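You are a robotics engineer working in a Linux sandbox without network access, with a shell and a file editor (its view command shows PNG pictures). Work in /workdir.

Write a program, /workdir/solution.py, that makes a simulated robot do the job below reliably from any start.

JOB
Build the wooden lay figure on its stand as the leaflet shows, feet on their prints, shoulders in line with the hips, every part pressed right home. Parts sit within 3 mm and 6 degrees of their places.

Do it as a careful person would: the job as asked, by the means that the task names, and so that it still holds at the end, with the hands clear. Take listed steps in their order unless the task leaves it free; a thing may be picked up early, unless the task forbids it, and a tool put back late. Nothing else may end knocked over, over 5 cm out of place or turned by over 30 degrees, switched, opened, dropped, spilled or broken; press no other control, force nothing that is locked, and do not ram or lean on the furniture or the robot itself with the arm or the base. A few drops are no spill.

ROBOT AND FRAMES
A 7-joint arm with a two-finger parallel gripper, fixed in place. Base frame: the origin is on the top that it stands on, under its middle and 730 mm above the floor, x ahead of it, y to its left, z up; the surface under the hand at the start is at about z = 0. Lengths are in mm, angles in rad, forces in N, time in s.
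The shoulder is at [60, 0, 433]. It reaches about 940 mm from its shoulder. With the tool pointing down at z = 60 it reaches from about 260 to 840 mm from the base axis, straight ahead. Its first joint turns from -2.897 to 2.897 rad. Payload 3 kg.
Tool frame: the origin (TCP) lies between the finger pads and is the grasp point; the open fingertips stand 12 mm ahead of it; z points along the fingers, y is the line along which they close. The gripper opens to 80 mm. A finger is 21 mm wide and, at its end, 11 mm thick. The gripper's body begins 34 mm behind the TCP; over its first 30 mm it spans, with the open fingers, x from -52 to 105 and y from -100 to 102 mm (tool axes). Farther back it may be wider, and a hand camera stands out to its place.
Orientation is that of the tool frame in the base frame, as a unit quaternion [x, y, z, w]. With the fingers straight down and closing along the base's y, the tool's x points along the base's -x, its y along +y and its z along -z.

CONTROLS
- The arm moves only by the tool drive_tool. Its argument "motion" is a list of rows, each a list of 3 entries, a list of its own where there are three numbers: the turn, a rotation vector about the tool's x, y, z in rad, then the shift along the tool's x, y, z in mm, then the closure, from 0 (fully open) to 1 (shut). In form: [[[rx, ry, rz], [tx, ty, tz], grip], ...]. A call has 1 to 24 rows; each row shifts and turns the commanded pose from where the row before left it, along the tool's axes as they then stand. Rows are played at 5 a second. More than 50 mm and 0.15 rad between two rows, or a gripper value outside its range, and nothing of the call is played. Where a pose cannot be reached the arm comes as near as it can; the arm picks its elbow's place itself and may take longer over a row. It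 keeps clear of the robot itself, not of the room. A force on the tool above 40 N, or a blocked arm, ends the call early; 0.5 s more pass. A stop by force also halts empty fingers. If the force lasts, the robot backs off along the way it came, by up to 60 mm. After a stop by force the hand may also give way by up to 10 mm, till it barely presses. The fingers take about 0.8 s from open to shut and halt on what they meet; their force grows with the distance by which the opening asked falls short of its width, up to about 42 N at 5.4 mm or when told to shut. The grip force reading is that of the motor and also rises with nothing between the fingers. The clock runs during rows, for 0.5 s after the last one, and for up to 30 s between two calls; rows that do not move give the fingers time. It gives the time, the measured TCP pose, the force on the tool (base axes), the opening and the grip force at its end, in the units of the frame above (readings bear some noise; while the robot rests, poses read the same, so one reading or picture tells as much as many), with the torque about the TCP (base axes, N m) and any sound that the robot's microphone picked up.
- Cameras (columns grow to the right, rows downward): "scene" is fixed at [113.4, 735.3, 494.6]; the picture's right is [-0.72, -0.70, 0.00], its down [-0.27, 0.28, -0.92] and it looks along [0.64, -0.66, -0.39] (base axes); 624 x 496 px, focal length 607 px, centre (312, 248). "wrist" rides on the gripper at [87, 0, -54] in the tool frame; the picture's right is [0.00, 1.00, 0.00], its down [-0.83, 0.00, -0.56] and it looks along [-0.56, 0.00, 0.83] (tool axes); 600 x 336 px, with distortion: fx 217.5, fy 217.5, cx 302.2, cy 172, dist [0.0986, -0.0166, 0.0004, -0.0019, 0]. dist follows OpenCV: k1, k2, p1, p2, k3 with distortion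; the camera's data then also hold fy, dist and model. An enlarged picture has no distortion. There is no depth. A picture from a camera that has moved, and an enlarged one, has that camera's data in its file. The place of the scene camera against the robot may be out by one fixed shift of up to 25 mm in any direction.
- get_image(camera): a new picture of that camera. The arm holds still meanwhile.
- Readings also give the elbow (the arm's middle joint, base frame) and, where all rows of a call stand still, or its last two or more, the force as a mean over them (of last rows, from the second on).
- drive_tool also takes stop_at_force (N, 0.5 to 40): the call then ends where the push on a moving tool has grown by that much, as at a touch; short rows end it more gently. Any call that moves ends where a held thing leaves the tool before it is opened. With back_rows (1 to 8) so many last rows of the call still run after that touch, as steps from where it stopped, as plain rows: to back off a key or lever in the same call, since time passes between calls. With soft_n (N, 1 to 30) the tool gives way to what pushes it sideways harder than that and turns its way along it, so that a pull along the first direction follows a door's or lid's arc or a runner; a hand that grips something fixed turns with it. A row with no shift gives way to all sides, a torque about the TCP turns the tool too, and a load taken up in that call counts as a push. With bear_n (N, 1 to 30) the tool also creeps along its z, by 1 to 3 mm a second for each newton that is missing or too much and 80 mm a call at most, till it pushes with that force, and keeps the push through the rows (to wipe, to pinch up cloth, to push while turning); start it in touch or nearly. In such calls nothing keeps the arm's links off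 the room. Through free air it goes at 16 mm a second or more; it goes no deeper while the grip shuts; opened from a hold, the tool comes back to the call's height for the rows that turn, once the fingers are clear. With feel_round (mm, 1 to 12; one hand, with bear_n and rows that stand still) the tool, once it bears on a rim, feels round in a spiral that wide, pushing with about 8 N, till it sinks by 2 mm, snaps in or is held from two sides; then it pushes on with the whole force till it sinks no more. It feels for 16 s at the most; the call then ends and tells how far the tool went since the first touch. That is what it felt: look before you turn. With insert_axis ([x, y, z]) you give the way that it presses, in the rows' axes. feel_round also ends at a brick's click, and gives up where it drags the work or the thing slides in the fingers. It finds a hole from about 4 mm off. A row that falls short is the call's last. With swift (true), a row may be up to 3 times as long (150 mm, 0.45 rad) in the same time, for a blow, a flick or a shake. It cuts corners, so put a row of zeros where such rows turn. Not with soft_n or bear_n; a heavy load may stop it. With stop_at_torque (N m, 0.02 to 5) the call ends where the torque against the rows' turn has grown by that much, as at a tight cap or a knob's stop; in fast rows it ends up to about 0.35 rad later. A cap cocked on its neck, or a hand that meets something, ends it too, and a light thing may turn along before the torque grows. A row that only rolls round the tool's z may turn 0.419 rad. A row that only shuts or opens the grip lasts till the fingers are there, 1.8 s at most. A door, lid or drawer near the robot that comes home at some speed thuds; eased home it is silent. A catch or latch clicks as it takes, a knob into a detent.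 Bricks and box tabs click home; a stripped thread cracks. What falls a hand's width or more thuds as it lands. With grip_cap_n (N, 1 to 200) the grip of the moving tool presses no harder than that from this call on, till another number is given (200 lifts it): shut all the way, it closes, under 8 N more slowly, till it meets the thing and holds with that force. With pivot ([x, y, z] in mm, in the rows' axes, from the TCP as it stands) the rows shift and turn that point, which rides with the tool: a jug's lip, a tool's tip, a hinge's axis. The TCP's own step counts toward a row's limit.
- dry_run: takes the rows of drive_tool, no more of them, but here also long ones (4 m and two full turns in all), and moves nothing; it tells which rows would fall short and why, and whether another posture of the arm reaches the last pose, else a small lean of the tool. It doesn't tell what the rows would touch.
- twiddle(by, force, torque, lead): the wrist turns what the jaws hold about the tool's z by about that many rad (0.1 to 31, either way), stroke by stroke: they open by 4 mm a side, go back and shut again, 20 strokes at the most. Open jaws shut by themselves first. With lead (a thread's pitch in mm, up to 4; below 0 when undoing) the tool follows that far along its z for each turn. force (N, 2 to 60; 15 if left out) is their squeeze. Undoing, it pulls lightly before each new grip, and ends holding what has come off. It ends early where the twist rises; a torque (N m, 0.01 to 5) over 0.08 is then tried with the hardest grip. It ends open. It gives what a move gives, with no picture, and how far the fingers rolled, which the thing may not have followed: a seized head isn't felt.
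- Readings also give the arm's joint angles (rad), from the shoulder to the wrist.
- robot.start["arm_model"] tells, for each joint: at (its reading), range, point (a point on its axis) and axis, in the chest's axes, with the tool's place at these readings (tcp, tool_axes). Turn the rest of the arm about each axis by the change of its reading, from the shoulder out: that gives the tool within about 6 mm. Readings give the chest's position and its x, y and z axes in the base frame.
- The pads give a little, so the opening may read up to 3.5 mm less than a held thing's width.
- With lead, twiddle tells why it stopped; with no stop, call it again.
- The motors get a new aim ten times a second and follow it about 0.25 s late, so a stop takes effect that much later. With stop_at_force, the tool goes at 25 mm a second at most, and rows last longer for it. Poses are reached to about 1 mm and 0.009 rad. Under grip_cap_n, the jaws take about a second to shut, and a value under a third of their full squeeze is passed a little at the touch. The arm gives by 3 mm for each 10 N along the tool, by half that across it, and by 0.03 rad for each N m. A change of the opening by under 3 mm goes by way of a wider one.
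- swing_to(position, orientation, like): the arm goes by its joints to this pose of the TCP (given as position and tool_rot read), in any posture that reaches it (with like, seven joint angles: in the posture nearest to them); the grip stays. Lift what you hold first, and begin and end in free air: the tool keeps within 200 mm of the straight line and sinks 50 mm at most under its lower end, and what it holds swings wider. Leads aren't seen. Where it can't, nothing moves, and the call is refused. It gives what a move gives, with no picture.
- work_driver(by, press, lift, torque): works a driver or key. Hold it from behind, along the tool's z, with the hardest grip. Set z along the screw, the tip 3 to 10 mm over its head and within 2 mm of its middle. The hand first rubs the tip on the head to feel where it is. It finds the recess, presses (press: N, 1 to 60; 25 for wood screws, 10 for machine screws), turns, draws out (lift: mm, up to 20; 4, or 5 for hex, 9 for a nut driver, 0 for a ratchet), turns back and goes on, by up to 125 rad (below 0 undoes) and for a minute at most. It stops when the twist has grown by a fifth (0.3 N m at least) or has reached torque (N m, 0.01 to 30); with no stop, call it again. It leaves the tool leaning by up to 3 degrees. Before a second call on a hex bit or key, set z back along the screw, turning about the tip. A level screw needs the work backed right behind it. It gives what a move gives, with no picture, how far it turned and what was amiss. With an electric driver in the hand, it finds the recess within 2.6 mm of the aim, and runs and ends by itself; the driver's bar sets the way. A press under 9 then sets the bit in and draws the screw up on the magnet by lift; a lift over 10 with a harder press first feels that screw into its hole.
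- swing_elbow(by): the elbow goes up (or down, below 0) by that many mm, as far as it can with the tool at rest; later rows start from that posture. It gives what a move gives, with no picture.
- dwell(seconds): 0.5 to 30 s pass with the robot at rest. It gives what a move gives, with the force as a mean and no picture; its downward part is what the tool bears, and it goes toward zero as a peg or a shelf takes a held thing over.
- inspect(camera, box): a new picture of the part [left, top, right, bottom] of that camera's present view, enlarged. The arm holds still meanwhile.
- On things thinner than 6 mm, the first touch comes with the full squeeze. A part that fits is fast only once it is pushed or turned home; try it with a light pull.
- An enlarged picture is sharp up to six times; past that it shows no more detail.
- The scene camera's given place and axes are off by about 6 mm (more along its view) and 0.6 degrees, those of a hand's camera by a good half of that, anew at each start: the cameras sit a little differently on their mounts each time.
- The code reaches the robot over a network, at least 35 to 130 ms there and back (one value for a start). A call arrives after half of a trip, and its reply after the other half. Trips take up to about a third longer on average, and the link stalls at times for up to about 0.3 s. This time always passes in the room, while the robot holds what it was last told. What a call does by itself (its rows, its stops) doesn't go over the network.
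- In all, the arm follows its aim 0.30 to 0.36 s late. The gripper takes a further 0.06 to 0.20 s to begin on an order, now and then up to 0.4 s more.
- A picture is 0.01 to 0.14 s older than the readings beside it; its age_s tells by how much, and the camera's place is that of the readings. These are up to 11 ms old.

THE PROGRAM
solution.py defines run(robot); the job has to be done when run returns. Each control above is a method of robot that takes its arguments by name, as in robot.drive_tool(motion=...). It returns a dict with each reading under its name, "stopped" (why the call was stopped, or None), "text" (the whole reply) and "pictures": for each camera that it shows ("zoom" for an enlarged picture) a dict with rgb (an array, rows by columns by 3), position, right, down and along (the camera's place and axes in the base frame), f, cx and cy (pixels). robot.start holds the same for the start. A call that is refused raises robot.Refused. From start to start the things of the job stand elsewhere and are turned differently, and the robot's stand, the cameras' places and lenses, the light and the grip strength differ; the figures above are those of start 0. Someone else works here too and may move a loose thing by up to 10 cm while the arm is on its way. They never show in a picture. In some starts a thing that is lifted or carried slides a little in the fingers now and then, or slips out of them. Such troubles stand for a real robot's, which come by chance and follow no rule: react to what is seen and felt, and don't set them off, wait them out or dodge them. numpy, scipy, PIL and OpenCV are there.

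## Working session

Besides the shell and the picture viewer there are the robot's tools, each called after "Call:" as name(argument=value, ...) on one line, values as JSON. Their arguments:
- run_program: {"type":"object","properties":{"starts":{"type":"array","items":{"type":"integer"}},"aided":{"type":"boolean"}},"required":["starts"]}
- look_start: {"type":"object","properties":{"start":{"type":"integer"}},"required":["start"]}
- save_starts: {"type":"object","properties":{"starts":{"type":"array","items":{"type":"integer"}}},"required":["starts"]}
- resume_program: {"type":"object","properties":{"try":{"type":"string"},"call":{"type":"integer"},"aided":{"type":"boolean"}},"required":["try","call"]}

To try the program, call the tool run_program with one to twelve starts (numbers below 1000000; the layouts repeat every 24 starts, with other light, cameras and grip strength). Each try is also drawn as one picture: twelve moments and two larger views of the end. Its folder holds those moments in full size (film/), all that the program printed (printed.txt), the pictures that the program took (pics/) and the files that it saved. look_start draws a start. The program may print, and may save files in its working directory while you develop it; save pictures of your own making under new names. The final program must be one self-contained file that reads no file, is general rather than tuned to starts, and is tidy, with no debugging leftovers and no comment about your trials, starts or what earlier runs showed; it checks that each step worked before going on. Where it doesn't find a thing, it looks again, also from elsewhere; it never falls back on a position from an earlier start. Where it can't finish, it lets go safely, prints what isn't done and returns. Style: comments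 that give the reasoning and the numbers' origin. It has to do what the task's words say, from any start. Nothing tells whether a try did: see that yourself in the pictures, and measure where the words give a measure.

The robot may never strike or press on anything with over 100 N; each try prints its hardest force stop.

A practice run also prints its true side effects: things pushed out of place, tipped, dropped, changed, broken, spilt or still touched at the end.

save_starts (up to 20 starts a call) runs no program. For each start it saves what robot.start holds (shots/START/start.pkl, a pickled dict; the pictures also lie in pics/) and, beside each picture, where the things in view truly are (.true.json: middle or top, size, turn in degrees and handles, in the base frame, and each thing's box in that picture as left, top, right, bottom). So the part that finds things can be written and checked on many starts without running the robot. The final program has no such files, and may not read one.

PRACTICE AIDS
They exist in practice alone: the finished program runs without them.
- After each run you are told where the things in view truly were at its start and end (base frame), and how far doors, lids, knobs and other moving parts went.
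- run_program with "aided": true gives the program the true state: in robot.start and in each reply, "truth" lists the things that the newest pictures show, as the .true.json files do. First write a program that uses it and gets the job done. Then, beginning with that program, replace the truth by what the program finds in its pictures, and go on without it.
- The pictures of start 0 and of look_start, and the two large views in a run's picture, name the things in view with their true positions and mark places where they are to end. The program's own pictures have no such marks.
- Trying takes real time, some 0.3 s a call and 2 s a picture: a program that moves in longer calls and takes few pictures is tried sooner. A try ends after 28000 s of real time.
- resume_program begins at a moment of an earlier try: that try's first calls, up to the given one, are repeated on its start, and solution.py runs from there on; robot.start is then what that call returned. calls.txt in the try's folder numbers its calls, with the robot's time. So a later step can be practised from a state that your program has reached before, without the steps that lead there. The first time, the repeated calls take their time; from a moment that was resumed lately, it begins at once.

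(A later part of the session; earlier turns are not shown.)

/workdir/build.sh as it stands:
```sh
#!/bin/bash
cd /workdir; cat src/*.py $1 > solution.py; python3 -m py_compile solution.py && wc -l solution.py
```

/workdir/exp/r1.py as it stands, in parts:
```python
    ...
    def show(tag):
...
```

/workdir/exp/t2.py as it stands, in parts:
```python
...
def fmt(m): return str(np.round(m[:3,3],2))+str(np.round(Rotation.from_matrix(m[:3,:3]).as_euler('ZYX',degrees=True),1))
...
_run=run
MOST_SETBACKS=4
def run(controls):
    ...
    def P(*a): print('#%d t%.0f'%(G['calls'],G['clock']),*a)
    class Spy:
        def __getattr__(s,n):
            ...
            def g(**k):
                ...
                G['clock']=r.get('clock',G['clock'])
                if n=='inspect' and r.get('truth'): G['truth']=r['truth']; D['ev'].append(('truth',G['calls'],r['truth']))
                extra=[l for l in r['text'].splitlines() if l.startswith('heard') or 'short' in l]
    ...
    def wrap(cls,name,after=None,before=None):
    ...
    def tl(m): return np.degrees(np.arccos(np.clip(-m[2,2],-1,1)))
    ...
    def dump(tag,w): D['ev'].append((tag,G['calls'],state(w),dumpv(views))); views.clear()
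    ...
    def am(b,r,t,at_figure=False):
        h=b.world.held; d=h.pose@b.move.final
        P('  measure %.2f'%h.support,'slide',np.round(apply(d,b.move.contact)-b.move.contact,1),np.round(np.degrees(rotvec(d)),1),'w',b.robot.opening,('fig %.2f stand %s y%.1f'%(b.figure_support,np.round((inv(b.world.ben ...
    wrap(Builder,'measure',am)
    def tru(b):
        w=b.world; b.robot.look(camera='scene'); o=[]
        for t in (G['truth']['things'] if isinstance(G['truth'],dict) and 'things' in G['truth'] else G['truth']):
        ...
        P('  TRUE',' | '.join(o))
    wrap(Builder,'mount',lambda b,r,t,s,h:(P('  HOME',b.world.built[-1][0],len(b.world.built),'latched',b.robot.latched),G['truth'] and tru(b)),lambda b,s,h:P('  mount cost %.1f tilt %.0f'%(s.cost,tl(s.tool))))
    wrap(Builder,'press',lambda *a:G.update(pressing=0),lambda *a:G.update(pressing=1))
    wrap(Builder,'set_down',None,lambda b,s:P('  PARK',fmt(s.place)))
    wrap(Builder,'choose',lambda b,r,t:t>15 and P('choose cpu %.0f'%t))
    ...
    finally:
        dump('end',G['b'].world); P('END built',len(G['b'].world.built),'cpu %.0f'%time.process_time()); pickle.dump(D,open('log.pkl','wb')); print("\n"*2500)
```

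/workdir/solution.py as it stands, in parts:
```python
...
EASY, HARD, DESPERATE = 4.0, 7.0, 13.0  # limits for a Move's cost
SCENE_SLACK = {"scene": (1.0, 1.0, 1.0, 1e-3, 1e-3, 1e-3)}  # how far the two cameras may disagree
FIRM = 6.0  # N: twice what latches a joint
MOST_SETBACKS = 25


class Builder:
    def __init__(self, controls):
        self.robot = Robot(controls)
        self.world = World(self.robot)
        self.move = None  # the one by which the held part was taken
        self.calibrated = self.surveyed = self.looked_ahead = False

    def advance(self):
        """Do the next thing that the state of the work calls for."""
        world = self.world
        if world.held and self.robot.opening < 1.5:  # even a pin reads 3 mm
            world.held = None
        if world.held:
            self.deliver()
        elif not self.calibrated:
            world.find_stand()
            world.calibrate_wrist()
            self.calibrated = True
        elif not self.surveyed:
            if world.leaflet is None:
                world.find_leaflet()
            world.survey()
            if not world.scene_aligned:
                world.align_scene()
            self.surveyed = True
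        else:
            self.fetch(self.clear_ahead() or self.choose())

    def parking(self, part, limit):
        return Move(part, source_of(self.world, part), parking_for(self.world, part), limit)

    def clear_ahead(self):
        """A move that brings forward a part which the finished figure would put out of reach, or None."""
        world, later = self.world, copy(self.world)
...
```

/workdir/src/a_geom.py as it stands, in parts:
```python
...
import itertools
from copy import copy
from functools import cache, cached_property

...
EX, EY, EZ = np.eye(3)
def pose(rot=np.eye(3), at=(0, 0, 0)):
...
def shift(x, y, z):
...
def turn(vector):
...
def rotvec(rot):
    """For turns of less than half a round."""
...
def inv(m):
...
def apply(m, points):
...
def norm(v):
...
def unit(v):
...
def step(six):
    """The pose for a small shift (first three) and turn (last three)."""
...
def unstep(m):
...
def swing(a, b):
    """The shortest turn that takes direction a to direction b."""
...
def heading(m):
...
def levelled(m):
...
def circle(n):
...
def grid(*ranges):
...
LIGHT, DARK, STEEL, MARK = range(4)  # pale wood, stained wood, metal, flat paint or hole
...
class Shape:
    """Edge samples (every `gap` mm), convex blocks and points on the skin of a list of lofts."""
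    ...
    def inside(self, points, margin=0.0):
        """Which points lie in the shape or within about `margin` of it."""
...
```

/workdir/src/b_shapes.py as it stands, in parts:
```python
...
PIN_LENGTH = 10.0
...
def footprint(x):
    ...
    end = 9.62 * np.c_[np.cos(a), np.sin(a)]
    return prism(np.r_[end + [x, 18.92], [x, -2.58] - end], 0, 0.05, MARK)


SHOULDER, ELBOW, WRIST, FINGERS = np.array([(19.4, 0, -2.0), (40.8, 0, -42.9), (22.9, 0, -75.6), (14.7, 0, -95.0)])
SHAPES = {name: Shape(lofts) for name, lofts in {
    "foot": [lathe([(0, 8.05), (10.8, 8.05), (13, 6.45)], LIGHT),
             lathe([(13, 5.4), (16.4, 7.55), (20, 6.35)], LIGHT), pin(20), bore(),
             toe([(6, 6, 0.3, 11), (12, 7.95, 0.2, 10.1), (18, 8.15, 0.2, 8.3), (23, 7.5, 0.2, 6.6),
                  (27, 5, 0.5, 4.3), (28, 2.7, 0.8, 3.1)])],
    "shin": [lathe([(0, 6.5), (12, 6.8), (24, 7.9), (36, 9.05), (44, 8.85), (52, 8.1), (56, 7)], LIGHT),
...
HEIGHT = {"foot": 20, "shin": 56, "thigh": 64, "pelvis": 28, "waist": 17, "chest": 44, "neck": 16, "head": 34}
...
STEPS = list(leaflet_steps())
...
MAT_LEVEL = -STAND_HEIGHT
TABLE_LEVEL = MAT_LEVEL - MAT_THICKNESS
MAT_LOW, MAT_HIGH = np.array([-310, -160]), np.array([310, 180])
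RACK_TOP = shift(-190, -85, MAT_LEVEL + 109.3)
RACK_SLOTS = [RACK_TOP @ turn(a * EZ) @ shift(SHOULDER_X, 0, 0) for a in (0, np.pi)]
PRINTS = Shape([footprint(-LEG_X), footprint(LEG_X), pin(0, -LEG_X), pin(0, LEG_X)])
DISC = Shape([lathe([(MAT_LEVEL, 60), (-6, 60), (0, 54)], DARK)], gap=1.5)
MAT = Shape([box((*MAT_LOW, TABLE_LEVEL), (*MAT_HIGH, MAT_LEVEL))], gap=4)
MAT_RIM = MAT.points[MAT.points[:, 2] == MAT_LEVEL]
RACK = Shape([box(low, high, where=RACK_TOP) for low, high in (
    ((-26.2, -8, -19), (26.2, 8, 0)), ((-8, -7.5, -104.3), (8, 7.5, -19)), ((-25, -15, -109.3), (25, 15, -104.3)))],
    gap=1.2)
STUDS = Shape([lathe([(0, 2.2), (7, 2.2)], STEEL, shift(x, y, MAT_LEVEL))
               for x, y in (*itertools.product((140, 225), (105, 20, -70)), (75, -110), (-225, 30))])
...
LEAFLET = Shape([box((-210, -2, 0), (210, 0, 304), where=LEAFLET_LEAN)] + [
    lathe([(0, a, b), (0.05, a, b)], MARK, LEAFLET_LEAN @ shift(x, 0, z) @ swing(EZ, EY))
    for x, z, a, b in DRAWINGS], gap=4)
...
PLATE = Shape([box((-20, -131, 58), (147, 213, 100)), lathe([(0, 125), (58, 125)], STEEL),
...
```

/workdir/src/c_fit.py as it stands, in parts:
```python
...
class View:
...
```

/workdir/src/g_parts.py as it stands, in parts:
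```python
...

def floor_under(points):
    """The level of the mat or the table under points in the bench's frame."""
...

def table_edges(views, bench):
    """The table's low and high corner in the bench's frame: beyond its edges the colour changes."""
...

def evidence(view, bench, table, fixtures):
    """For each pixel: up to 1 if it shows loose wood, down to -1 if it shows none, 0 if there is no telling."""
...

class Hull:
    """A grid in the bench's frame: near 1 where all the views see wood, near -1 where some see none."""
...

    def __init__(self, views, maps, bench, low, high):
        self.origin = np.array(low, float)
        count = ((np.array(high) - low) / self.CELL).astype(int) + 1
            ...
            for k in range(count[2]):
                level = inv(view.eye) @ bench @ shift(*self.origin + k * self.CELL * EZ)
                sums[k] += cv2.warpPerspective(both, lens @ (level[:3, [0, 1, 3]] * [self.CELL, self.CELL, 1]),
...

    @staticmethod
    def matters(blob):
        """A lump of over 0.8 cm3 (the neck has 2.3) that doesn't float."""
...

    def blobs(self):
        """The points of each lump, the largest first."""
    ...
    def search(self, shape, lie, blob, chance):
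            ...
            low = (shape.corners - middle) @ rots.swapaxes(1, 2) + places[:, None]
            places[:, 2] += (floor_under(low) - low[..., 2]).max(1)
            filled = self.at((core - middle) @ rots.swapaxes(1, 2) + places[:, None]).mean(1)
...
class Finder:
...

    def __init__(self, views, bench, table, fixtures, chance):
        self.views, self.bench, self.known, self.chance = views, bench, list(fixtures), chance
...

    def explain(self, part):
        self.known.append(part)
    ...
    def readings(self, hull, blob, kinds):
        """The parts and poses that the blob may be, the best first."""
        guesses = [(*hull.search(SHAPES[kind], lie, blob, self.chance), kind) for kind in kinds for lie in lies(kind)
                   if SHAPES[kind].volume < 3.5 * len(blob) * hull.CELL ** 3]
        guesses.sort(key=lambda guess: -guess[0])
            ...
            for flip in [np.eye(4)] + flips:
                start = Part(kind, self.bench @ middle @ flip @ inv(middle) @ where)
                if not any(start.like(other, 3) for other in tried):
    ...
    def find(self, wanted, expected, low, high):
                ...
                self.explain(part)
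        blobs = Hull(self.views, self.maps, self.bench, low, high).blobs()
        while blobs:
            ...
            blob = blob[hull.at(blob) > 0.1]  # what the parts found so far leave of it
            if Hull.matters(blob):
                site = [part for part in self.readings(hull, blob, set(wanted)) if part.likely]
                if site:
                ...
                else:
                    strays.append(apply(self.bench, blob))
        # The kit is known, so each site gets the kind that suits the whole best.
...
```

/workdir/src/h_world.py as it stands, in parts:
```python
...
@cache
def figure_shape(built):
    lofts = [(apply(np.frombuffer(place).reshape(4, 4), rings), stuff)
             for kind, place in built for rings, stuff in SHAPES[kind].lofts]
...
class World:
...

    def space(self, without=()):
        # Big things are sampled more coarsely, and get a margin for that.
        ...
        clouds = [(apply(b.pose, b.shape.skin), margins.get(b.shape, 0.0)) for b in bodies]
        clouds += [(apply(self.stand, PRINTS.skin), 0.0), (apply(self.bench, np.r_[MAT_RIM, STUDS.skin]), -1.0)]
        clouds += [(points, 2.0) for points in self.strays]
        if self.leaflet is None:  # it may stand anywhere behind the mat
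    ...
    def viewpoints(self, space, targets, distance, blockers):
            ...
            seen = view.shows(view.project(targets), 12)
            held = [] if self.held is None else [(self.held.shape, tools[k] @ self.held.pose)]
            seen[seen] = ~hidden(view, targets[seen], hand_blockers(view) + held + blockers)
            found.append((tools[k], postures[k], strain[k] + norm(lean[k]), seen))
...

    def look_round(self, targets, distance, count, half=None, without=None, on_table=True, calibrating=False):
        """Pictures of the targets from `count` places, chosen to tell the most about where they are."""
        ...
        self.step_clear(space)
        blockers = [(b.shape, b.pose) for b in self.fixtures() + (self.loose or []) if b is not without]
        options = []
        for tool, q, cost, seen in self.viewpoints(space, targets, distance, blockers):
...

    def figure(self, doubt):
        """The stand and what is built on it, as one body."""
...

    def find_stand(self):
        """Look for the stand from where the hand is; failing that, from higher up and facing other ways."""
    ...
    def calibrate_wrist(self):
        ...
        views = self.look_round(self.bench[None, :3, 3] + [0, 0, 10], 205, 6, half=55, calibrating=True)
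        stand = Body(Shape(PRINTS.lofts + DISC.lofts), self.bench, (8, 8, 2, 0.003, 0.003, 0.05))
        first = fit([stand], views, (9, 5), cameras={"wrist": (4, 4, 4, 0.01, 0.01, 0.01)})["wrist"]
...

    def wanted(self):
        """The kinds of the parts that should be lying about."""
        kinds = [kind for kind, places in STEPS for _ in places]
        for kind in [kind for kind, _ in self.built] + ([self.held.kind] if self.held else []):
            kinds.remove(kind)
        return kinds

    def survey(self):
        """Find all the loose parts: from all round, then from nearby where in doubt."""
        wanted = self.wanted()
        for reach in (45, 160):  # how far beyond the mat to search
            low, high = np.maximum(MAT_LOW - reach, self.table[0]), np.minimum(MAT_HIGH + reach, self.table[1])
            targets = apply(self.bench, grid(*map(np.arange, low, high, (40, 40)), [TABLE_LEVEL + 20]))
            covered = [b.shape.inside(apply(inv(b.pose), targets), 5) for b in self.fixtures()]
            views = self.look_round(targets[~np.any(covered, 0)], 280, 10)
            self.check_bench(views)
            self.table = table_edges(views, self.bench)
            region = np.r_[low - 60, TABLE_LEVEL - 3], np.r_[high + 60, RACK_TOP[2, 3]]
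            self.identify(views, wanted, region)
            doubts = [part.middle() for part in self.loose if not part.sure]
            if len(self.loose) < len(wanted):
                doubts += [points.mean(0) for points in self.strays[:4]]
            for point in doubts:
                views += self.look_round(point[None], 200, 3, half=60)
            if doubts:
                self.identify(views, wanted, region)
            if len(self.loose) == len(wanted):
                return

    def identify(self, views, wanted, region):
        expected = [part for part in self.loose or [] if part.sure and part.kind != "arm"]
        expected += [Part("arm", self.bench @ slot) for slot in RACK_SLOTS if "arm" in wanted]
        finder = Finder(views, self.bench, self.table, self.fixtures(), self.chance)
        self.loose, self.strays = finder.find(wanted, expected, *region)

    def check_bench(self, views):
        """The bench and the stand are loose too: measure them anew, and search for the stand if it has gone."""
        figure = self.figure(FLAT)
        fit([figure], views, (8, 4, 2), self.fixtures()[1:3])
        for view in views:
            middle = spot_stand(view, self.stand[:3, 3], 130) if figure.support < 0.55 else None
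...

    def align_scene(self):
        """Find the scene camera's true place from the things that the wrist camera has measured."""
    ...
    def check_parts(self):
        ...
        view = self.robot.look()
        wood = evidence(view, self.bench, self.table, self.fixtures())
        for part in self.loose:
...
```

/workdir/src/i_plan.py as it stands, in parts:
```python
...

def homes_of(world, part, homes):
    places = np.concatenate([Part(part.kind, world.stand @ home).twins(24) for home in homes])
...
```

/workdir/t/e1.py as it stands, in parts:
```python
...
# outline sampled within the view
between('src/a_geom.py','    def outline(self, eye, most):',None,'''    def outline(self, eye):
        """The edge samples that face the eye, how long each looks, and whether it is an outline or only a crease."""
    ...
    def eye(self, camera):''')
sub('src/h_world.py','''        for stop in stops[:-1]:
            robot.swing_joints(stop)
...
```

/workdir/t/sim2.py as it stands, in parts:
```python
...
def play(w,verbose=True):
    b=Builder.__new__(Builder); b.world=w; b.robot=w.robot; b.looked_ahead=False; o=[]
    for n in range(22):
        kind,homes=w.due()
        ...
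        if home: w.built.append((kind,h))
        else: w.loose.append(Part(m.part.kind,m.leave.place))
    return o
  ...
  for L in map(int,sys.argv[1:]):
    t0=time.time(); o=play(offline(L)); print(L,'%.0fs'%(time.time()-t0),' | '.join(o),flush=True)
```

View /workdir/v/a.jpg

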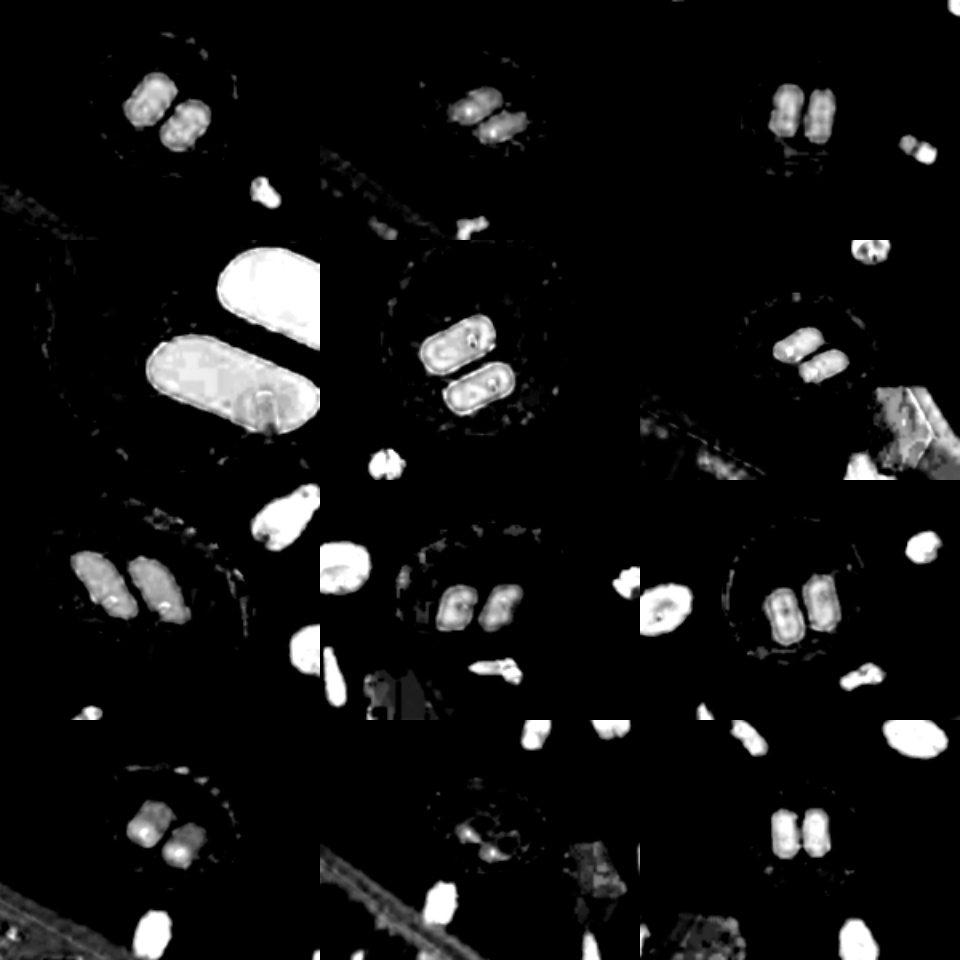

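```bash
cd /workdir; cat > t/e2.py <<'E'
from t.edit import *
sub('src/b_shapes.py','[x, -2.58] - end], 0, 0.05, MARK)','[x, -2.58] - end], 0, 0.05, LIGHT)')
# ---- parts
between('src/g_parts.py','def floor_under(points):','def table_edges','')
between('src/g_parts.py','def evidence(','class Hull:','''def evidence(view, world):
    """For each pixel: up to 1 if it shows loose wood, down to -1 if it shows none, 0 if there is no telling."""
    pixels, bench, table = np.dstack(np.meshgrid(*map(np.arange, view.size))), world.bench, world.table
    high, low = (apply(inv(bench), view.on_level(pixels, bench[2, 3] + z)) for z in (MAT_LEVEL, TABLE_LEVEL))
    covered, misleading, disc = np.zeros((3, *pixels.shape[:2]), np.uint8)
    for shape, where in hand_blockers(view) + [(b.shape, b.place_in(view)) for b in world.fixtures() + world.in_hand()]:
        for mask in {DISC: [disc], LEAFLET: [misleading], RACK: [covered]}.get(shape, [covered, misleading]):
            view.draw(shape, where, mask=mask)
    covered, misleading, disc = (cv2.dilate(mask, np.ones((5, 5))) > 0 for mask in (covered, misleading, disc))
    desk = ((low[..., :2] > table[0] + 5) & (low[..., :2] < table[1] - 5)).all(-1) & ~misleading
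    image, (red, light, blue) = warmth(view), np.moveaxis(view.smooth, 2, 0)
    mat, bare = on_mat(high, -5) & ~covered & ~disc, desk & ~on_mat(high, 12) & ~covered & ~disc
    if (mat | bare).sum() < 3000:
        return np.zeros(image.shape, np.float32)
    plain = np.percentile(image[bare], 30) if bare.sum() > 1500 else np.percentile(image[mat], 30) + 0.38
    # Shade warms the table a little and glare cools it, so its warmth is taken at each brightness.
    levels = np.arange(0, 256, 10)
    curve = [image[bare & (abs(light - level) < 6)] for level in levels]
    curve = [min(np.percentile(c, 40), plain + 0.12 * (1 - level / 255)) if len(c) > 100 else plain
             for c, level in zip(curve, levels)]
    lead = np.interp(light, [110, 255], [0.38, 0.1])  # wood is that much warmer than an equally bright table
    wood = (image - np.interp(light, levels, curve) - 0.45 * lead) / (0.25 * lead)
    if mat.sum() > 1500:  # on the dark mat, brightness gives away even the wood that glare has bleached
        dark, cool = np.percentile(light[mat], 50), np.percentile(image[mat], 40)
        wood = np.where(mat, np.maximum((image - cool - 0.5) / 0.15, (light - 0.5 * dark - 115) / 25), wood)
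    wood[disc] = 0
    if (disc & ~covered).sum() > 500:  # the disc is as warm as the parts, but they are yellower, by about 0.1
        hue = np.percentile(((light - blue) / np.maximum(red - blue, 1))[disc & ~covered], 40)
        wood[disc] = (((light - blue - hue * (red - blue)) / (light + 20) - 0.05) / 0.035)[disc]
    wood = cv2.morphologyEx(np.clip(wood, -1, 1).astype(np.float32), cv2.MORPH_CLOSE, np.ones((5, 5)))  # pins, slots
    return np.where(wood > 0, wood * desk, wood * ~covered * np.where(light > 240, 0.4, 1)).astype(np.float32)


''')
sub('src/g_parts.py','''    def __init__(self, views, maps, bench, low, high):
        self.origin = np.array(low, float)''','''    def __init__(self, views, maps, world, low, high):
        self.origin, self.floor = np.array(low, float), world.floor''')
sub('src/g_parts.py','inv(view.eye) @ bench @ shift','inv(view.eye) @ world.bench @ shift')
between('src/g_parts.py','    @staticmethod\n    def matters','    def blobs','''    def matters(self, blob):
        """A lump of over 0.8 cm3 (the neck has 2.3) that doesn't float."""
        return len(blob) * self.CELL ** 3 > 800 and (blob[:, 2] - self.floor(blob)).min() < 22

''')
sub('src/g_parts.py','floor_under(low)','self.floor(low)')
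between('src/g_parts.py','    def __init__(self, views, bench, table, fixtures, chance):','    def explain','''    def __init__(self, views, world):
        self.views, self.world, self.known = views, world, world.fixtures() + world.in_hand()
        self.maps = [evidence(view, world) for view in views]

''')
sub('src/g_parts.py','lie, blob, self.chance), kind) for kind in kinds for lie in lies(kind)\n                   if SHAPES','lie, blob, self.world.chance), kind) for kind in kinds\n                   for lie in lies(kind) if SHAPES')
sub('src/g_parts.py','Part(kind, self.bench @ middle','Part(kind, self.world.bench @ middle')
sub('src/g_parts.py','self.maps, self.bench,','self.maps, self.world,',2)
sub('src/g_parts.py','if Hull.matters(blob)','if hull.matters(blob)')
sub('src/g_parts.py','apply(self.bench, blob)','apply(self.world.bench, blob)')
sub('src/g_parts.py','self.readings(hull, blob, set(wanted))','self.readings(hull, blob, sorted(set(wanted)))')
# ---- world
between('src/h_world.py','@cache\ndef figure_shape','    def space(self','''SCENE_SLACK = {"scene": (1.0, 1.0, 1.0, 1e-3, 1e-3, 1e-3)}  # how far the two cameras may disagree


@cache
def figure_shape(built):
    lofts = [(apply(np.frombuffer(place).reshape(4, 4), rings), stuff)
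             for kind, place in built for rings, stuff in SHAPES[kind].lofts]
    return Shape(PRINTS.lofts + DISC.lofts + lofts)


class World:
    def __init__(self, robot):
        self.robot, self.chance = robot, np.random.default_rng(0)
        self.bench = self.stand = self.leaflet = self.held = None
        self.table = np.array([MAT_LOW - 400, MAT_HIGH + 40.0])  # in the bench's frame, till its edges are seen
        self.built = []    # (kind, home on the stand) of the parts that are on the figure
        self.amiss = None  # (part, home) for one of them that isn't quite home
        self.loose, self.strays, self.scene_aligned = None, [], False
        self.shunned = []  # tool poses at which something went wrong

    def fixtures(self):
        """All but the loose parts, as bodies."""
        return self.surroundings() + [Body(shape, self.stand, FIXED) for shape in (DISC, PRINTS)] + [
            Part(kind, self.stand @ home) for kind, home in self.built]

    def surroundings(self):
        things = ((RACK, self.bench), (PLATE, np.eye(4)), (LEAFLET, self.leaflet))
        return [Body(shape, where, FIXED) for shape, where in things if where is not None]

    def in_hand(self):
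        return [self.held] if self.held else []

    def floor(self, points):
        """The level of the disc, the mat or the table under points in the bench's frame."""
        on_disc = norm((points - apply(inv(self.bench), self.stand[:3, 3]))[..., :2]) < 57
        return np.where(on_disc, 0, np.where(on_mat(points), MAT_LEVEL, TABLE_LEVEL))

''')
sub('src/h_world.py','''        clouds += [(apply(self.stand, PRINTS.skin), 0.0), (apply(self.bench, np.r_[MAT_RIM, STUDS.skin]), -1.0)]
        clouds += [(points, 2.0) for points in self.strays]''','''        clouds += [(apply(self.bench, np.r_[MAT_RIM, STUDS.skin]), -1.0)] + [(points, 2.0) for points in self.strays]''')
sub('src/h_world.py','''            held = [] if self.held is None else [(self.held.shape, tools[k] @ self.held.pose)]
''','''            held = [(part.shape, part.place_in(view)) for part in self.in_hand()]
''')
sub('src/h_world.py','def look_round(self, targets, distance, count, half=None, without=None, on_table=True, calibrating=False):','def look_round(self, targets, distance, count, half=None, on_table=True, calibrating=False):')
sub('src/h_world.py','(self.loose or []) if b is not without]\n        options','(self.loose or [])]\n        options')
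between('src/h_world.py','    def figure(self, doubt):','    def find_stand','''    def figure(self, doubt, count=None):
        """The stand and the first `count` of the parts built on it, as one body."""
        built = tuple((kind, home.tobytes()) for kind, home in self.built[:count])
        return Body(figure_shape(built), self.stand, doubt)

''')
sub('src/h_world.py','Body(Shape(PRINTS.lofts + DISC.lofts), self.bench, (8, 8, 2, 0.003, 0.003, 0.05))','self.figure((8, 8, 2, 0.003, 0.003, 0.05))')
between('src/h_world.py','    def wanted(self):','    def align_scene','''    def wanted(self):
        """The kinds of the parts that should be lying about."""
        kinds = [kind for kind, homes in STEPS for _ in homes]
        for kind in [kind for kind, _ in self.built] + [part.kind for part in self.in_hand()]:
            kinds.remove(kind)
        return kinds

    def survey(self):
        """Find all the loose parts: from all round, then from nearby where in doubt."""
        for reach in (45, 160):  # how far beyond the mat to search
            low, high = np.maximum(MAT_LOW - reach, self.table[0]), np.minimum(MAT_HIGH + reach, self.table[1])
            targets = apply(self.bench, grid(*map(np.arange, low, high, (40, 40)), [TABLE_LEVEL + 20]))
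            covered = [b.shape.inside(apply(inv(b.pose), targets), 5) for b in self.fixtures()]
            views = self.look_round(targets[~np.any(covered, 0)], 280, 10)
            self.check_bench(views)
            self.table = table_edges(views, self.bench)
            if self.built:
                views += self.review()
            region = np.r_[low - 60, TABLE_LEVEL - 3], np.r_[high + 60, RACK_TOP[2, 3]]
            self.identify(views, region)
            doubts = [part.middle() for part in self.loose if not part.sure]
            if len(self.loose) < len(self.wanted()):
                doubts += [points.mean(0) for points in self.strays[:4]]
            for point in doubts:
                views += self.look_round(point[None], 200, 3, half=60)
            if doubts:
                self.identify(views, region)
            if len(self.loose) == len(self.wanted()):
                return

    def identify(self, views, region):
        (kind, homes), wanted = self.due(), self.wanted()
        expected = [part for part in self.loose or [] if part.sure and part.kind != "arm"]
        expected += [Part("arm", self.bench @ slot) for slot in RACK_SLOTS]
        expected += [Part(kind, self.stand @ home @ shift(0, 0, 2)) for home in homes]  # it may have fallen onto its pin
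        self.loose, self.strays = Finder(views, self).find(wanted, [p for p in expected if p.kind in wanted], *region)
        for part, home in itertools.product(list(self.loose), homes):
            if part.kind == kind and self.is_on(part, home):
                self.loose.remove(part)
                self.built.append((kind, home))
                self.amiss = part, home

    def is_on(self, part, home):
        """Whether at least 3 mm of the pin or peg is in its hole."""
        local = inv(self.stand @ home) @ part.pose
        return norm(local[:2, 3]) < 3 and -3 < local[2, 3] < PIN_LENGTH - 3 and local[2, 2] > 0.95

    def check_bench(self, views):
        """The bench and the stand are loose too: measure them anew, and search for the stand if it has gone."""
        others = self.surroundings() + self.in_hand()
        figure = self.figure(FLAT)
        fit([figure], views, (8, 4, 2), others)
        for view in views:
            middle = spot_stand(view, self.stand[:3, 3], 130) if figure.support < 0.55 else None
            if middle is not None:
                starts = [shift(*middle[:2], self.stand[2, 3]) @ turn(a * EZ) @ turn(heading(self.stand) * EZ)
                          for a in np.linspace(-1.3, 1.3, 7)]
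                figure = best_fit(figure.shape, [figure.pose] + starts, nearest_views(views, middle, 5),
                                  (10, 5, 3, 2), FLAT, others)
        if figure.support < 0.35:
            raise Trouble("the stand isn't to be seen")
        carried = figure.pose @ inv(self.stand) @ self.bench
        bench = best_fit(Shape(MAT.lofts + RACK.lofts, gap=2), [self.bench, carried], views, (10, 5, 2.5), FLAT)
        self.stand = levelled(figure.pose)
        if bench.support > 0.45:
            self.bench = levelled(bench.pose)

    def review(self):
        """Look the whole figure over from four sides and judge each of its parts. Returns the wrist's views."""
        top = max(home[2, 3] + HEIGHT.get(kind, 0) for kind, home in self.built)
        targets = apply(self.stand, np.concatenate([ring(35, 35, z, 6) for z in np.linspace(10, top, 4)]))
        views = self.look_round(targets, 200 + top / 4, 3, half=top / 2 + 45, on_table=False)
        heights = np.arange(35, top + 35, 90) if self.scene_aligned else []
        self.judge(views + [self.robot.look(apply(self.stand, z * EZ), 58, "scene") for z in heights], 0)
        return views

    def judge(self, views, first):
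        """Fit the built parts from the `first` on, each by itself. Strike off those that are gone; note one amiss."""
        base, entries = self.figure((1.5, 1.5, 0.7, 0.002, 0.002, 0.01), first), self.built[first:]
        parts = [Part(kind, self.stand @ home, (1.5, 1.5, 3, 0.02, 0.02, 0.1)) for kind, home in entries]
        fit([base] + parts, views, (5, 2.5, 1.5, 1), self.surroundings() + self.loose + self.in_hand(), SCENE_SLACK)
        self.built, self.amiss = self.built[:first], None
        for part, (kind, home) in zip(parts, entries):
            # A part that is hard to make out must still be there if it bears one that is plain to see.
            bears = kind != "arm" and any(other.support > 0.5 and place[2, 3] > home[2, 3] and abs(place - home)[0, 3] < 20
                                          for other, (_, place) in zip(parts, entries))
            if part.support > 0.35 or part.seen < 25 or bears:
                self.built.append((kind, home))
                off = unstep(inv(base.pose @ home) @ part.pose)
                # Three quarters of the job's 3 mm and 6 degrees; the rest is left for the measurement's error.
                if not self.amiss and part.support > 0.45 and (norm(off[:3]) > 2.25 or norm(off[3:]) > np.radians(4.5)):
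                    self.amiss = part, home
        return parts, base

''')
sub('src/h_world.py','evidence(view, self.bench, self.table, self.fixtures())','evidence(view, self)')
# ---- plan
between('src/i_plan.py','def homes_of(',None,'''def homes_of(world, part):
    places = np.concatenate([Part(part.kind, world.stand @ home).twins(24) for home in world.due()[1]])
    return Site(world, part, places, lift=hover_height(part.kind))


def restings(kind):
    """How a part may be left on the mat: (attitude, height above the mat, cost)."""
    if kind != "arm":
        return [(twin, 0, 2 * (lie[2, 2] < 0.9)) for lie in lies(kind) for twin in Part(kind, lie).twins(2)]
    # An arm that lies on its edge can't be turned to suit the figure. Let go of at a slant, it topples onto its back.
    return [(lie, 0, 0) for lie in lies(kind)[:2]] + [
        (turn(slant * EX) @ lie, 8, 0.5) for lie in lies(kind)[2:] for slant in (-0.4, 0.4)]


def parking_for(world, part):
    """Free spots on the mat within easy reach: upright if that can be done, else lying."""
    spots = apply(world.bench, grid(*map(np.arange, MAT_LOW + 45, MAT_HIGH - 40, (15, 15)), [MAT_LEVEL]))
    space = world.space(without=[part])
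    tall = cKDTree(space.columns.T[space.columns[2] > spots[0, 2] + 5, :2])
    room = np.minimum(tall.query(spots[:, :2])[0], 110)
    # The arm is nimblest about 500 mm out, and the hand needs 150 mm from the figure to lean any way.
    worth = room - 0.3 * abs(norm(spots[:, :2]) - 500) - np.maximum(170 - norm(spots - world.stand[:3, 3]), 0)
    worth[room < part.shape.radius + 8] = -np.inf
    places, costs = [], []
    for rank in range(2):
        spot = spots[np.argmax(worth)]
        worth[norm(spots - spot) < 70] -= 100
        for attitude, height, cost in restings(part.kind):
            lowest = apply(attitude, part.shape.corners)[:, 2].min()
            resting = shift(*-apply(attitude, part.shape.centre)[:2], height - lowest) @ attitude
            places += [shift(*spot) @ turn(a * EZ) @ resting for a in circle(8)]
            costs += [0.4 * rank + cost] * 8
    return Site(world, part, places, costs)


def homing(world, part, limit):
    return Move(part, source_of(world, part), homes_of(world, part), limit)


def parking(world, part, limit):
    return Move(part, source_of(world, part), parking_for(world, part), limit)


def after(world, move):
    """The world as it will be once the part is parked, and that part."""
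    later, parked = copy(world), Part(move.part.kind, move.leave.place)
    later.loose = [parked if part is move.part else part for part in world.loose]
    return later, parked
''')
sub('src/i_plan.py','''        return [(twin, 0, 2 * (lie[2, 2] < 0.9)) for lie in lies(kind) for twin in Part(kind, lie).twins(2)]''','''        return [(np.eye(4), 0, 0)] + [(twin, 0, 2) for lie in lies(kind)[1:] for twin in Part(kind, lie).twins(2)]''')
E
./py t/e2.py; cat > src/j_job.py <<'E'


# ---------------------------------------------------------------------------
# The job.
# ---------------------------------------------------------------------------
IN_HAND = (3, 0.7, 3, 0.06, 0.15, 0.06)  # the pads centre a part, but it may slide and swivel between them
EASY, HARD, DESPERATE = 4.0, 7.0, 13.0  # limits for a Move's cost
FIRM = 6.0  # N: twice what latches a joint
UNLATCHED = ("pelvis", "arm")  # these only rest in their places; all other joints latch with a snap
MOST_SETBACKS, MOST_PARKINGS, MOST_RESEATINGS = 25, 3, 2  # in all, for each kind of part, and for each place


class Builder:
    def __init__(self, controls):
        self.robot = Robot(controls)
        self.world = World(self.robot)
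        self.move = None  # the one by which the held part was taken
        self.calibrated = self.surveyed = self.looked_ahead = self.finished = False
        self.setbacks = self.setbacks_at_grip = 0
        self.parked, self.reseated = Counter(), Counter()

    def work(self):
        while not self.finished and self.setbacks < MOST_SETBACKS:
            try:
                self.advance()
            except (Trouble, self.robot.controls.Refused) as trouble:
                print(f"Setback: {trouble}.")
                self.setbacks, self.surveyed = self.setbacks + 1, False

    def advance(self):
        """Do the next thing that the state of the work calls for."""
        world = self.world
        if self.robot.opening < 1.5:  # even a pin reads 3 mm
            world.held = None
        if not self.calibrated:
            world.find_stand()
            world.calibrate_wrist()
            self.calibrated = True
        elif not self.surveyed:
            if world.leaflet is None:
                world.find_leaflet()
            world.survey()
            if not world.scene_aligned:
                world.align_scene()
            self.surveyed = True
        elif world.held:
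            self.deliver()
        elif self.can_mend():
            self.reseat(*world.amiss)
        elif world.due()[0]:
            self.fetch(self.clear_ahead() or self.choose())
        else:
            self.look_over()

    def can_mend(self):
        return self.world.amiss and self.reseated[self.world.amiss[1].tobytes()] < MOST_RESEATINGS

    def open_joints(self):
        """How many of the figure's joints have not been heard to latch, or have been heard to come loose."""
        return sum(kind not in UNLATCHED for kind, _ in self.world.built) - self.robot.latched

    def look_over(self):
        """The last check. Joints that are open are latched by a push on the head, which passes through them all."""
        world = self.world
        world.review()
        if world.due()[0]:
            raise Trouble(f"the {world.due()[0]} has come off")
        if not self.can_mend() and self.open_joints() > 0:
            kind, (home,) = STEPS[-1]
            world.amiss = Part(kind, world.stand @ home), home
        self.finished = not self.can_mend()

    def clear_ahead(self):
        """A move that brings forward a part which the finished figure would put out of reach, or None."""
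        world, later = self.world, copy(self.world)
        if self.looked_ahead or world.due()[0] in ("foot", "shin"):  # so far the figure is lower than a loose thigh
            return None
        for kind, homes in STEPS:
            parts = [part for part in later.loose if part.kind == kind]
            for part in parts if kind != world.due()[0] and not self.parked[kind] else []:
                if parking(later, part, EASY).cost == np.inf and (move := parking(world, part, EASY)).cost < np.inf:
                    return move
            if parts:
                later.built = later.built + [(kind, home) for home in homes]
                later.loose = [part for part in later.loose if part.kind != kind]
        self.looked_ahead = True
        return None

    def choose(self):
        """The next move toward the leaflet's next step."""
        world, kind = self.world, self.world.due()[0]
        parts, may_park = [part for part in world.loose if part.kind == kind], self.parked[kind] < MOST_PARKINGS
        if not parts:
            raise Trouble(f"no {kind} is to be seen")
        # The harder of a pair goes first, so that it has the choice of places.
        for direct in sorted((homing(world, part, HARD) for part in parts), key=lambda move: -move.cost):
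            if direct.cost > EASY and may_park:  # laid down in the open, it may be taken in a better way
                limit = min(direct.cost - 1.5, HARD)
                move = parking(world, direct.part, limit)
                if move.cost < limit and (direct.cost == np.inf or homing(*after(world, move), limit).cost < limit):
                    return move
            if direct.cost < np.inf:
                return direct
        neighbours = [other for other in world.loose if other.kind != kind and not self.parked[other.kind]
                      and any(norm(other.middle() - part.middle()) < 70 + part.shape.radius for part in parts)]
        for plan, candidates, limit in ((parking, neighbours, HARD), (parking, parts * may_park, DESPERATE),
                                        (homing, parts, DESPERATE)):
            for part in candidates:
                if (move := plan(world, part, limit)).cost < np.inf:
                    return move
        raise Trouble(f"the {kind} can't be gripped")

    def grip(self, move):
        world, robot, part, take = self.world, self.robot, move.part, move.take
        space = world.space()
        world.step_clear(space)
        robot.open_to(take.opening)
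        world.travel(space, *take.empty)
        world.check_parts()
        robot.feel_to(shift(*25 * unit((take.empty[0] - take.tool)[:3, 3])) @ take.tool, 10)
        tool = world.refit(part).pose @ inv(part.pose) @ take.tool
        robot.feel_to(tool)
        robot.settle(tool, move.contact, 0.7)
        robot.open_to(0)
        if not max(move.width - 5, 1.5) < robot.opening < take.opening - 6:
            found = robot.opening
            robot.open_to(take.opening)
            world.shunned.append(take.tool)
            raise Trouble(f"the fingers closed to {found} mm on a {part.kind} of {move.width} mm")
        world.loose.remove(part)
        world.held = Part(part.kind, inv(move.final), IN_HAND, move.contact)
        self.move, self.setbacks_at_grip = move, self.setbacks

    def fetch(self, move):
        self.grip(move)
        self.robot.feel_to(shift(0, 0, move.take.lift) @ self.robot.tool, 3)
        self.robot.feel_to(move.take.laden[0], 10)

    def measure(self, at_figure=False):
        """Find how the part sits in the fingers; at the figure, also where that stands as the cameras see it."""
        world, robot, held, pinch = self.world, self.robot, self.world.held, self.move.contact
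        views = world.close_views(apply(robot.tool, held.middle()) - 8 * EZ * at_figure,
                                  held.shape.radius + (28 if at_figure else 15))
        others = world.fixtures() + world.loose

        def fitted(start, searches):
            part = Part(held.kind, start, IN_HAND, pinch)
            fit([part], views, searches, others, SCENE_SLACK)
            return part

        part = fitted(held.pose, (3, 1.5, 0.8))
        if part.support < 0.6:  # it may have slid or swivelled
            nudges = [shift(*pinch + [x, 0, z]) @ turn(a * EY) @ shift(*-pinch)
                      for x, z, a in grid([0, -5, 5], [0, 6], [0, -0.25, 0.25])]
            part = max((fitted(nudge @ held.pose, (4, 2, 0.8)) for nudge in nudges), key=lambda part: part.support)
        if at_figure:
            figure = world.figure((2, 2, 0.5, 0.002, 0.002, 0.01))
            fit([part, figure], views, (4, 2, 1.2, 0.7), world.surroundings() + world.loose, SCENE_SLACK)
            self.figure_support = figure.support, figure.seen
            if figure.support > 0.35:
                world.stand = levelled(figure.pose)
            elif figure.seen > 25:
                raise Trouble("the figure isn't where it was")
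        if part.support < 0.4:
            raise Trouble(f"the {held.kind} can't be made out in the fingers")
        world.held = part

    def deliver(self):
        """Mount the held part if it is due and the grip allows. After two setbacks with it, a fresh grip is best."""
        world = self.world
        world.step_clear(world.space())
        if self.setbacks < self.setbacks_at_grip + 2:
            self.measure()
            stop = world.held.kind == world.due()[0] and homes_of(world, world.held).stop(
                inv(world.held.pose), self.move.width, limit=HARD)
            if stop:
                return self.mount(stop)
        return self.set_down()

    def tool_over(self, seat, height):
        """The tool's pose with the held part at that height over a seat on the stand."""
        return self.world.stand @ shift(0, 0, height) @ seat @ inv(self.world.held.pose)

    def height_over(self, seat):
        return (inv(self.world.stand @ seat) @ self.robot.tool @ self.world.held.pose)[2, 3]

    def hover(self, seat, height):
        """Bring the part over its seat, till pictures of both show it within 0.6 mm: a third of what a pin catches."""
        robot = self.robot
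        robot.feel_to(self.tool_over(seat, height + 2))
        for _ in range(3):
            self.measure(at_figure=True)
            mouth, goal = self.world.held.pose[:3, 3], self.tool_over(seat, height)
            miss = apply(goal, mouth) - apply(robot.tool, mouth)
            if norm(miss[:2]) < 0.6 and norm(rotvec(inv(goal) @ robot.tool)) < 0.03:
                return
            robot.feel_to(goal, 3)
            robot.settle(goal, mouth)
            if norm(miss[:2]) < 1.5:
                return

    def press(self, seat, aside=(0, 0, 0)):
        """Push the part down on its seat; True if it snapped home.

        On top of its pin it gets 4 N only, and on a tight stretch of the way up to 24 N. Once home it gets enough to
        latch the joints below it too, if any are open; but an arm hangs beside the fingers, and would turn in them.
        """
        robot, kind, before = self.robot, self.world.held.kind, self.robot.latched
        robot.drive(shift(*aside) @ self.tool_over(seat, -1), 1.2, stop_at_force=5)
        for _ in range(14):
            above = self.height_over(seat)
            harder = kind == "head" or kind != "arm" and self.open_joints() + (kind not in UNLATCHED) > 0
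            wanted = 4 if above > 7 else 24 if above > 2 else 2 * FIRM if harder else FIRM
            self.trace(above)
            if robot.force[2] > wanted:
                break
            robot.bear(wanted + 1)
        robot.bear(1.5)
        return robot.latched > before and above < 2.5

    def trace(self, above):
        pass

    def mount(self, stop):
        world, robot, kind = self.world, self.robot, self.world.held.kind
        seat = inv(world.stand) @ stop.place
        world.travel(world.space(), *stop.laden)
        self.measure()
        for aside in np.r_[np.zeros((2, 3)), ring(1.6, 1.6, 0, 5)]:  # twice as aimed, then round about
            self.hover(seat, stop.lift)
            if self.press(seat, aside):
                break
            if self.height_over(seat) < 7:  # without a snap, it may only have slid up between the fingers
                self.measure(at_figure=True)
                if self.height_over(seat) < 7:
                    break
            robot.drive(self.tool_over(seat, stop.lift), 2)
        else:
            world.shunned.append(stop.tool)
            raise Trouble(f"the {kind} didn't go home")
        self.leave_on(min(world.due()[1], key=lambda home: norm((home - seat)[:3, 3])), stop)

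    def reseat(self, part, home):
        """Grip a part of the figure that isn't quite home, turn it into line and press it down again."""
        world, robot = self.world, self.robot
        self.reseated[home.tobytes()] += 1
        whole, world.built = world.built, [entry for entry in world.built if entry[1] is not home]
        site = Site(world, part, part.twins(24), lift=0)
        move = Move(part, site, site, HARD)
        try:
            if move.cost < np.inf:
                world.loose.append(part)
                self.grip(move)
                now = inv(world.stand) @ robot.tool @ world.held.pose
                seat = min(Part(part.kind, home).twins(360), key=lambda seat: norm((seat - now)[:3, :3].ravel()))
                self.press(seat)
                self.leave_on(home, move.take)
        finally:  # whatever happens, the hand must not pull at the figure
            if world.held:
                self.let_go(move.take)
            if part in world.loose:
                world.loose.remove(part)
            if move.cost == np.inf:
                world.built = whole

    def let_go(self, stop):
        self.world.held = None
        self.robot.open_to(stop.opening)
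        self.robot.feel_to(shift(*(stop.empty[0] - stop.tool)[:3, 3]) @ self.robot.tool, 8)

    def leave_on(self, home, stop):
        """Let go of the part on the figure, and see that it stays in its place."""
        world, kind, count = self.world, self.world.held.kind, len(self.world.built)
        world.built.append((kind, home))
        self.let_go(stop)
        shape = SHAPES[kind]
        world.judge(world.close_views(apply(world.stand @ home, shape.centre), shape.radius + 25), count)
        if len(world.built) == count:
            raise Trouble(f"the {kind} didn't stay in its place")

    def set_down(self):
        """Leave the held part on a free spot or, failing that, where it came from."""
        world, robot, held = self.world, self.robot, self.world.held
        stop = parking_for(world, held).stop(inv(held.pose), self.move.width) or self.move.take
        world.travel(world.space(), *stop.laden)
        # It may have slid since it was last seen, so the whole way down is felt.
        robot.drive(shift(0, 0, stop.lift) @ stop.tool, 5, stop_at_force=4)
        if not robot.stopped:
            robot.drive(shift(0, 0, -1.5) @ stop.tool, 1.5, stop_at_force=4)
        world.loose.append(Part(held.kind, stop.place))
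        self.parked[held.kind] += 1
        self.surveyed = stop.place[2, 2] > 0.99  # if it isn't standing, it may roll or topple
        self.let_go(stop)

    def stand_down(self):
        """Leave nothing in the hand and the hand clear, and tell what isn't done."""
        world, robot = self.world, self.robot
        if world.held:
            try:
                self.set_down()
            except (Trouble, robot.controls.Refused):  # lower it onto whatever lies below
                robot.drive(shift(0, 0, -robot.tool[2, 3]) @ robot.tool, 5, stop_at_force=3)
                world.held = None
                robot.open_to(min(robot.opening + 12, FULLY_OPEN))
        if world.bench is not None:
            with suppress(Trouble, robot.controls.Refused):
                world.step_clear(world.space())
        if world.wanted():
            print(f"Not done: {', '.join(world.wanted())} not on the figure.")
        elif world.amiss:
            print(f"Not done: the {world.amiss[0].kind} may not be right home.")
        else:
            print("The figure is built." if self.finished else "Not done: the figure could not be checked.")


def run(robot):
    builder = Builder(robot)
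    try:
        builder.work()
    finally:
        builder.stand_down()
E
python3 - <<'E'
import sys; sys.path.insert(0,'/workdir')
from t.edit import *
sub('src/a_geom.py','from copy import copy\n','from collections import Counter\nfrom contextlib import suppress\nfrom copy import copy\n')
between('t/sim2.py','    b=Builder.__new__','    for n in range','    b=Builder.__new__(Builder); b.world=w; b.robot=w.robot; b.looked_ahead=False; b.parked=Counter(); o=[]\n')
sub('t/sim2.py',"else: w.loose.append(Part(m.part.kind,m.leave.place))","""else:
            pl=m.leave.place; b.parked[m.part.kind]+=1
            if m.part.kind=='arm' and abs(pl[2,1])<.9:
                c=apply(pl,SHAPES['arm'].centre); ax=unit((pl[:3,:3]@(ELBOW-SHOULDER))*[1,1,0]); R=swing(pl[:3,1],np.sign(pl[2,1])*EZ)@pose(pl[:3,:3])
                pl=shift(c[0],c[1],16)@R@shift(*-SHAPES['arm'].centre); o[-1]+=' tumble'
            w.loose.append(Part(m.part.kind,pl))""")
sub('t/sim2.py',"t0=time.time(); o=play(offline(L))","if L in (5,16,18): continue\n    t0=time.time(); o=play(offline(L))")
E
./build.sh; export OMP_NUM_THREADS=1; (./py t/sim2.py 4 2 8 10 14 > v/s0.txt 2>&1 &) ; (./py t/sim2.py 7 3 15 17 23 > v/s1.txt 2>&1 &); sleep 400; cat v/s0.txt v/s1.txt | cut -c1-600
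```

```text
2089 solution.py
4 93s PARK arm@[275 275] 4.8 w13 c0,10 t32>18 (10s) tumble | arm@[169 417] 4.6 w13 c3,7 t33>61 (13s)
2 101s pelvis@[251 114] 3.7 w5 c-3,10 t13>34 (4s) | PARK arm@[423 204] 5.6 w15 c3,7 t13>15 (15s) | arm@[240 417] 4.4 w13 c0,7 t0>89 (15s)
8 106s PARK arm@[240 128] 5.6 w15 c-6,5 t42>45 (19s) | arm@[415 275] 4.5 w13 c0,5 t0>90 (15s) | PARK neck@[197 104] 4.7 w13 c0,8 t10>15 (6s) | neck@[415 275] 3.1 w13 c0,10 t32>56 (8s)
10 83s arm@[494 -24] 4.9 w13 c0,8 t0>89 (10s) | head@[858 183] 3.1 w25 c0,7 t56>56 (2s)
7 201s PARK thigh@[847  55] 0.2 w23 c0,2 t12>12 (44s) | foot@[872 112] 4.0 w5 c6,8 t14>12 (21s) | PARK arm@[505  -6] 3.8 w18 c0,8 t5>23 (17s) tumble | arm@[375 225] 4.7 w14 c6,7 t0>90 (19s)
3 81s PARK arm@[ 276 -114] 1.8 w15 c-3,7 t15>15 (16s) | arm@[465 125] 4.4 w13 c0,7 t0>89 (13s)
```

```bash
cd /workdir; python3 - <<'E'
import sys; sys.path.insert(0,'/workdir')
from t.edit import *
f='exp/t2.py'
sub(f,'MOST_SETBACKS=4','MOST_SETBACKS=6')
sub(f,"('fig %.2f stand %s y%.1f'%(b.figure_support,","('fig %.2f/%d stand %s y%.1f'%(*b.figure_support,")
between(f,"    wrap(Builder,'mount'","    wrap(Builder,'press'","""    wrap(Builder,'mount',None,lambda b,s:P('  mount cost %.1f tilt %.0f'%(s.cost,tl(s.tool))))
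    wrap(Builder,'leave_on',lambda b,r,t,h,s:(P('  HOME',b.world.built[-1][0],len(b.world.built),'open',b.open_joints()),G['truth'] and tru(b)))
    def aj(w,r,t,V,first):
        parts,base=r; o=[]
        for p in parts:
            h=min((h for k,hs in STEPS for h in hs if k==p.kind),key=lambda h:norm((base.pose@h-p.pose)[:3,3])); d=unstep(inv(base.pose@h)@p.pose)
            o.append('%s %.2f/%d %s %.1f'%(p.kind,p.support,p.seen,np.round(d[:3],1),np.degrees(norm(d[3:]))))
        P('  judge base %.2f'%base.support,' | '.join(o),'AMISS '+w.amiss[0].kind if w.amiss else ''); dump('judge',w)
    wrap(World,'judge',aj)
    wrap(Builder,'reseat',None,lambda b,p,h:P('RESEAT',p.kind))
    Builder.trace=lambda b,a:G.setdefault('tr',[]).append('%.1f:%.0f,%.0f,%.0f'%(a,*b.robot.force))
    wrap(Builder,'press',lambda b,r,t,*a:P('  press',r,' '.join(G.pop('tr'))))
    def bg(r,q): G['gq']=q
    wrap(Robot,'glide',lambda r,_,t,q:abs(r.q-q).max()>.1 and P('   glide dq',np.round(r.q-q,2)))
""")
sub(f,"lambda b,s:P('  PARK',fmt(s.place)))","lambda b:P('  PARK'))")
sub(f,"w=b.world; b.robot.look(camera='scene'); o=[]","w=b.world; o=[]")
sub(f,"D['ev'].append(('truth',G['calls'],r['truth']))","D['ev'].append(('truth',G['calls'],r['truth']))")
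sub(f,"P('END built',len(G['b'].world.built),","P('END built',len(G['b'].world.built),'setbacks',G['b'].setbacks,'open',G['b'].open_joints(),")
E
cat > show.sh <<'E'
#!/bin/bash
# show.sh RUN [regex]
for d in /workdir/runs/$1*; do echo "== $(basename $d)"; grep -v '^$' $d/printed.txt | grep -E "${2:-Setb|END|AMISS|RESEAT|PARK|Error|Not done|pop|thud|REFUSED}" | cut -c1-${3:-170}; done
E
chmod +x show.sh; cat v/s0.txt v/s1.txt | cut -c1-600 | tail -n +5; ./build.sh exp/t2.py
```

```text
7 201s PARK thigh@[847  55] 0.2 w23 c0,2 t12>12 (44s) | foot@[872 112] 4.0 w5 c6,8 t14>12 (21s) | PARK arm@[505  -6] 3.8 w18 c0,8 t5>23 (17s) tumble | arm@[375 225] 4.7 w14 c6,7 t0>90 (19s)
3 81s PARK arm@[ 276 -114] 1.8 w15 c-3,7 t15>15 (16s) | arm@[465 125] 4.4 w13 c0,7 t0>89 (13s)
15 128s PARK neck@[224 200] 2.8 w13 c-3,11 t35>34 (41s) | PARK arm@[308 200] 3.3 w13 c0,8 t17>14 (8s) | arm@[169 346] 4.5 w13 c0,5 t0>89 (10s)
2177 solution.py
```

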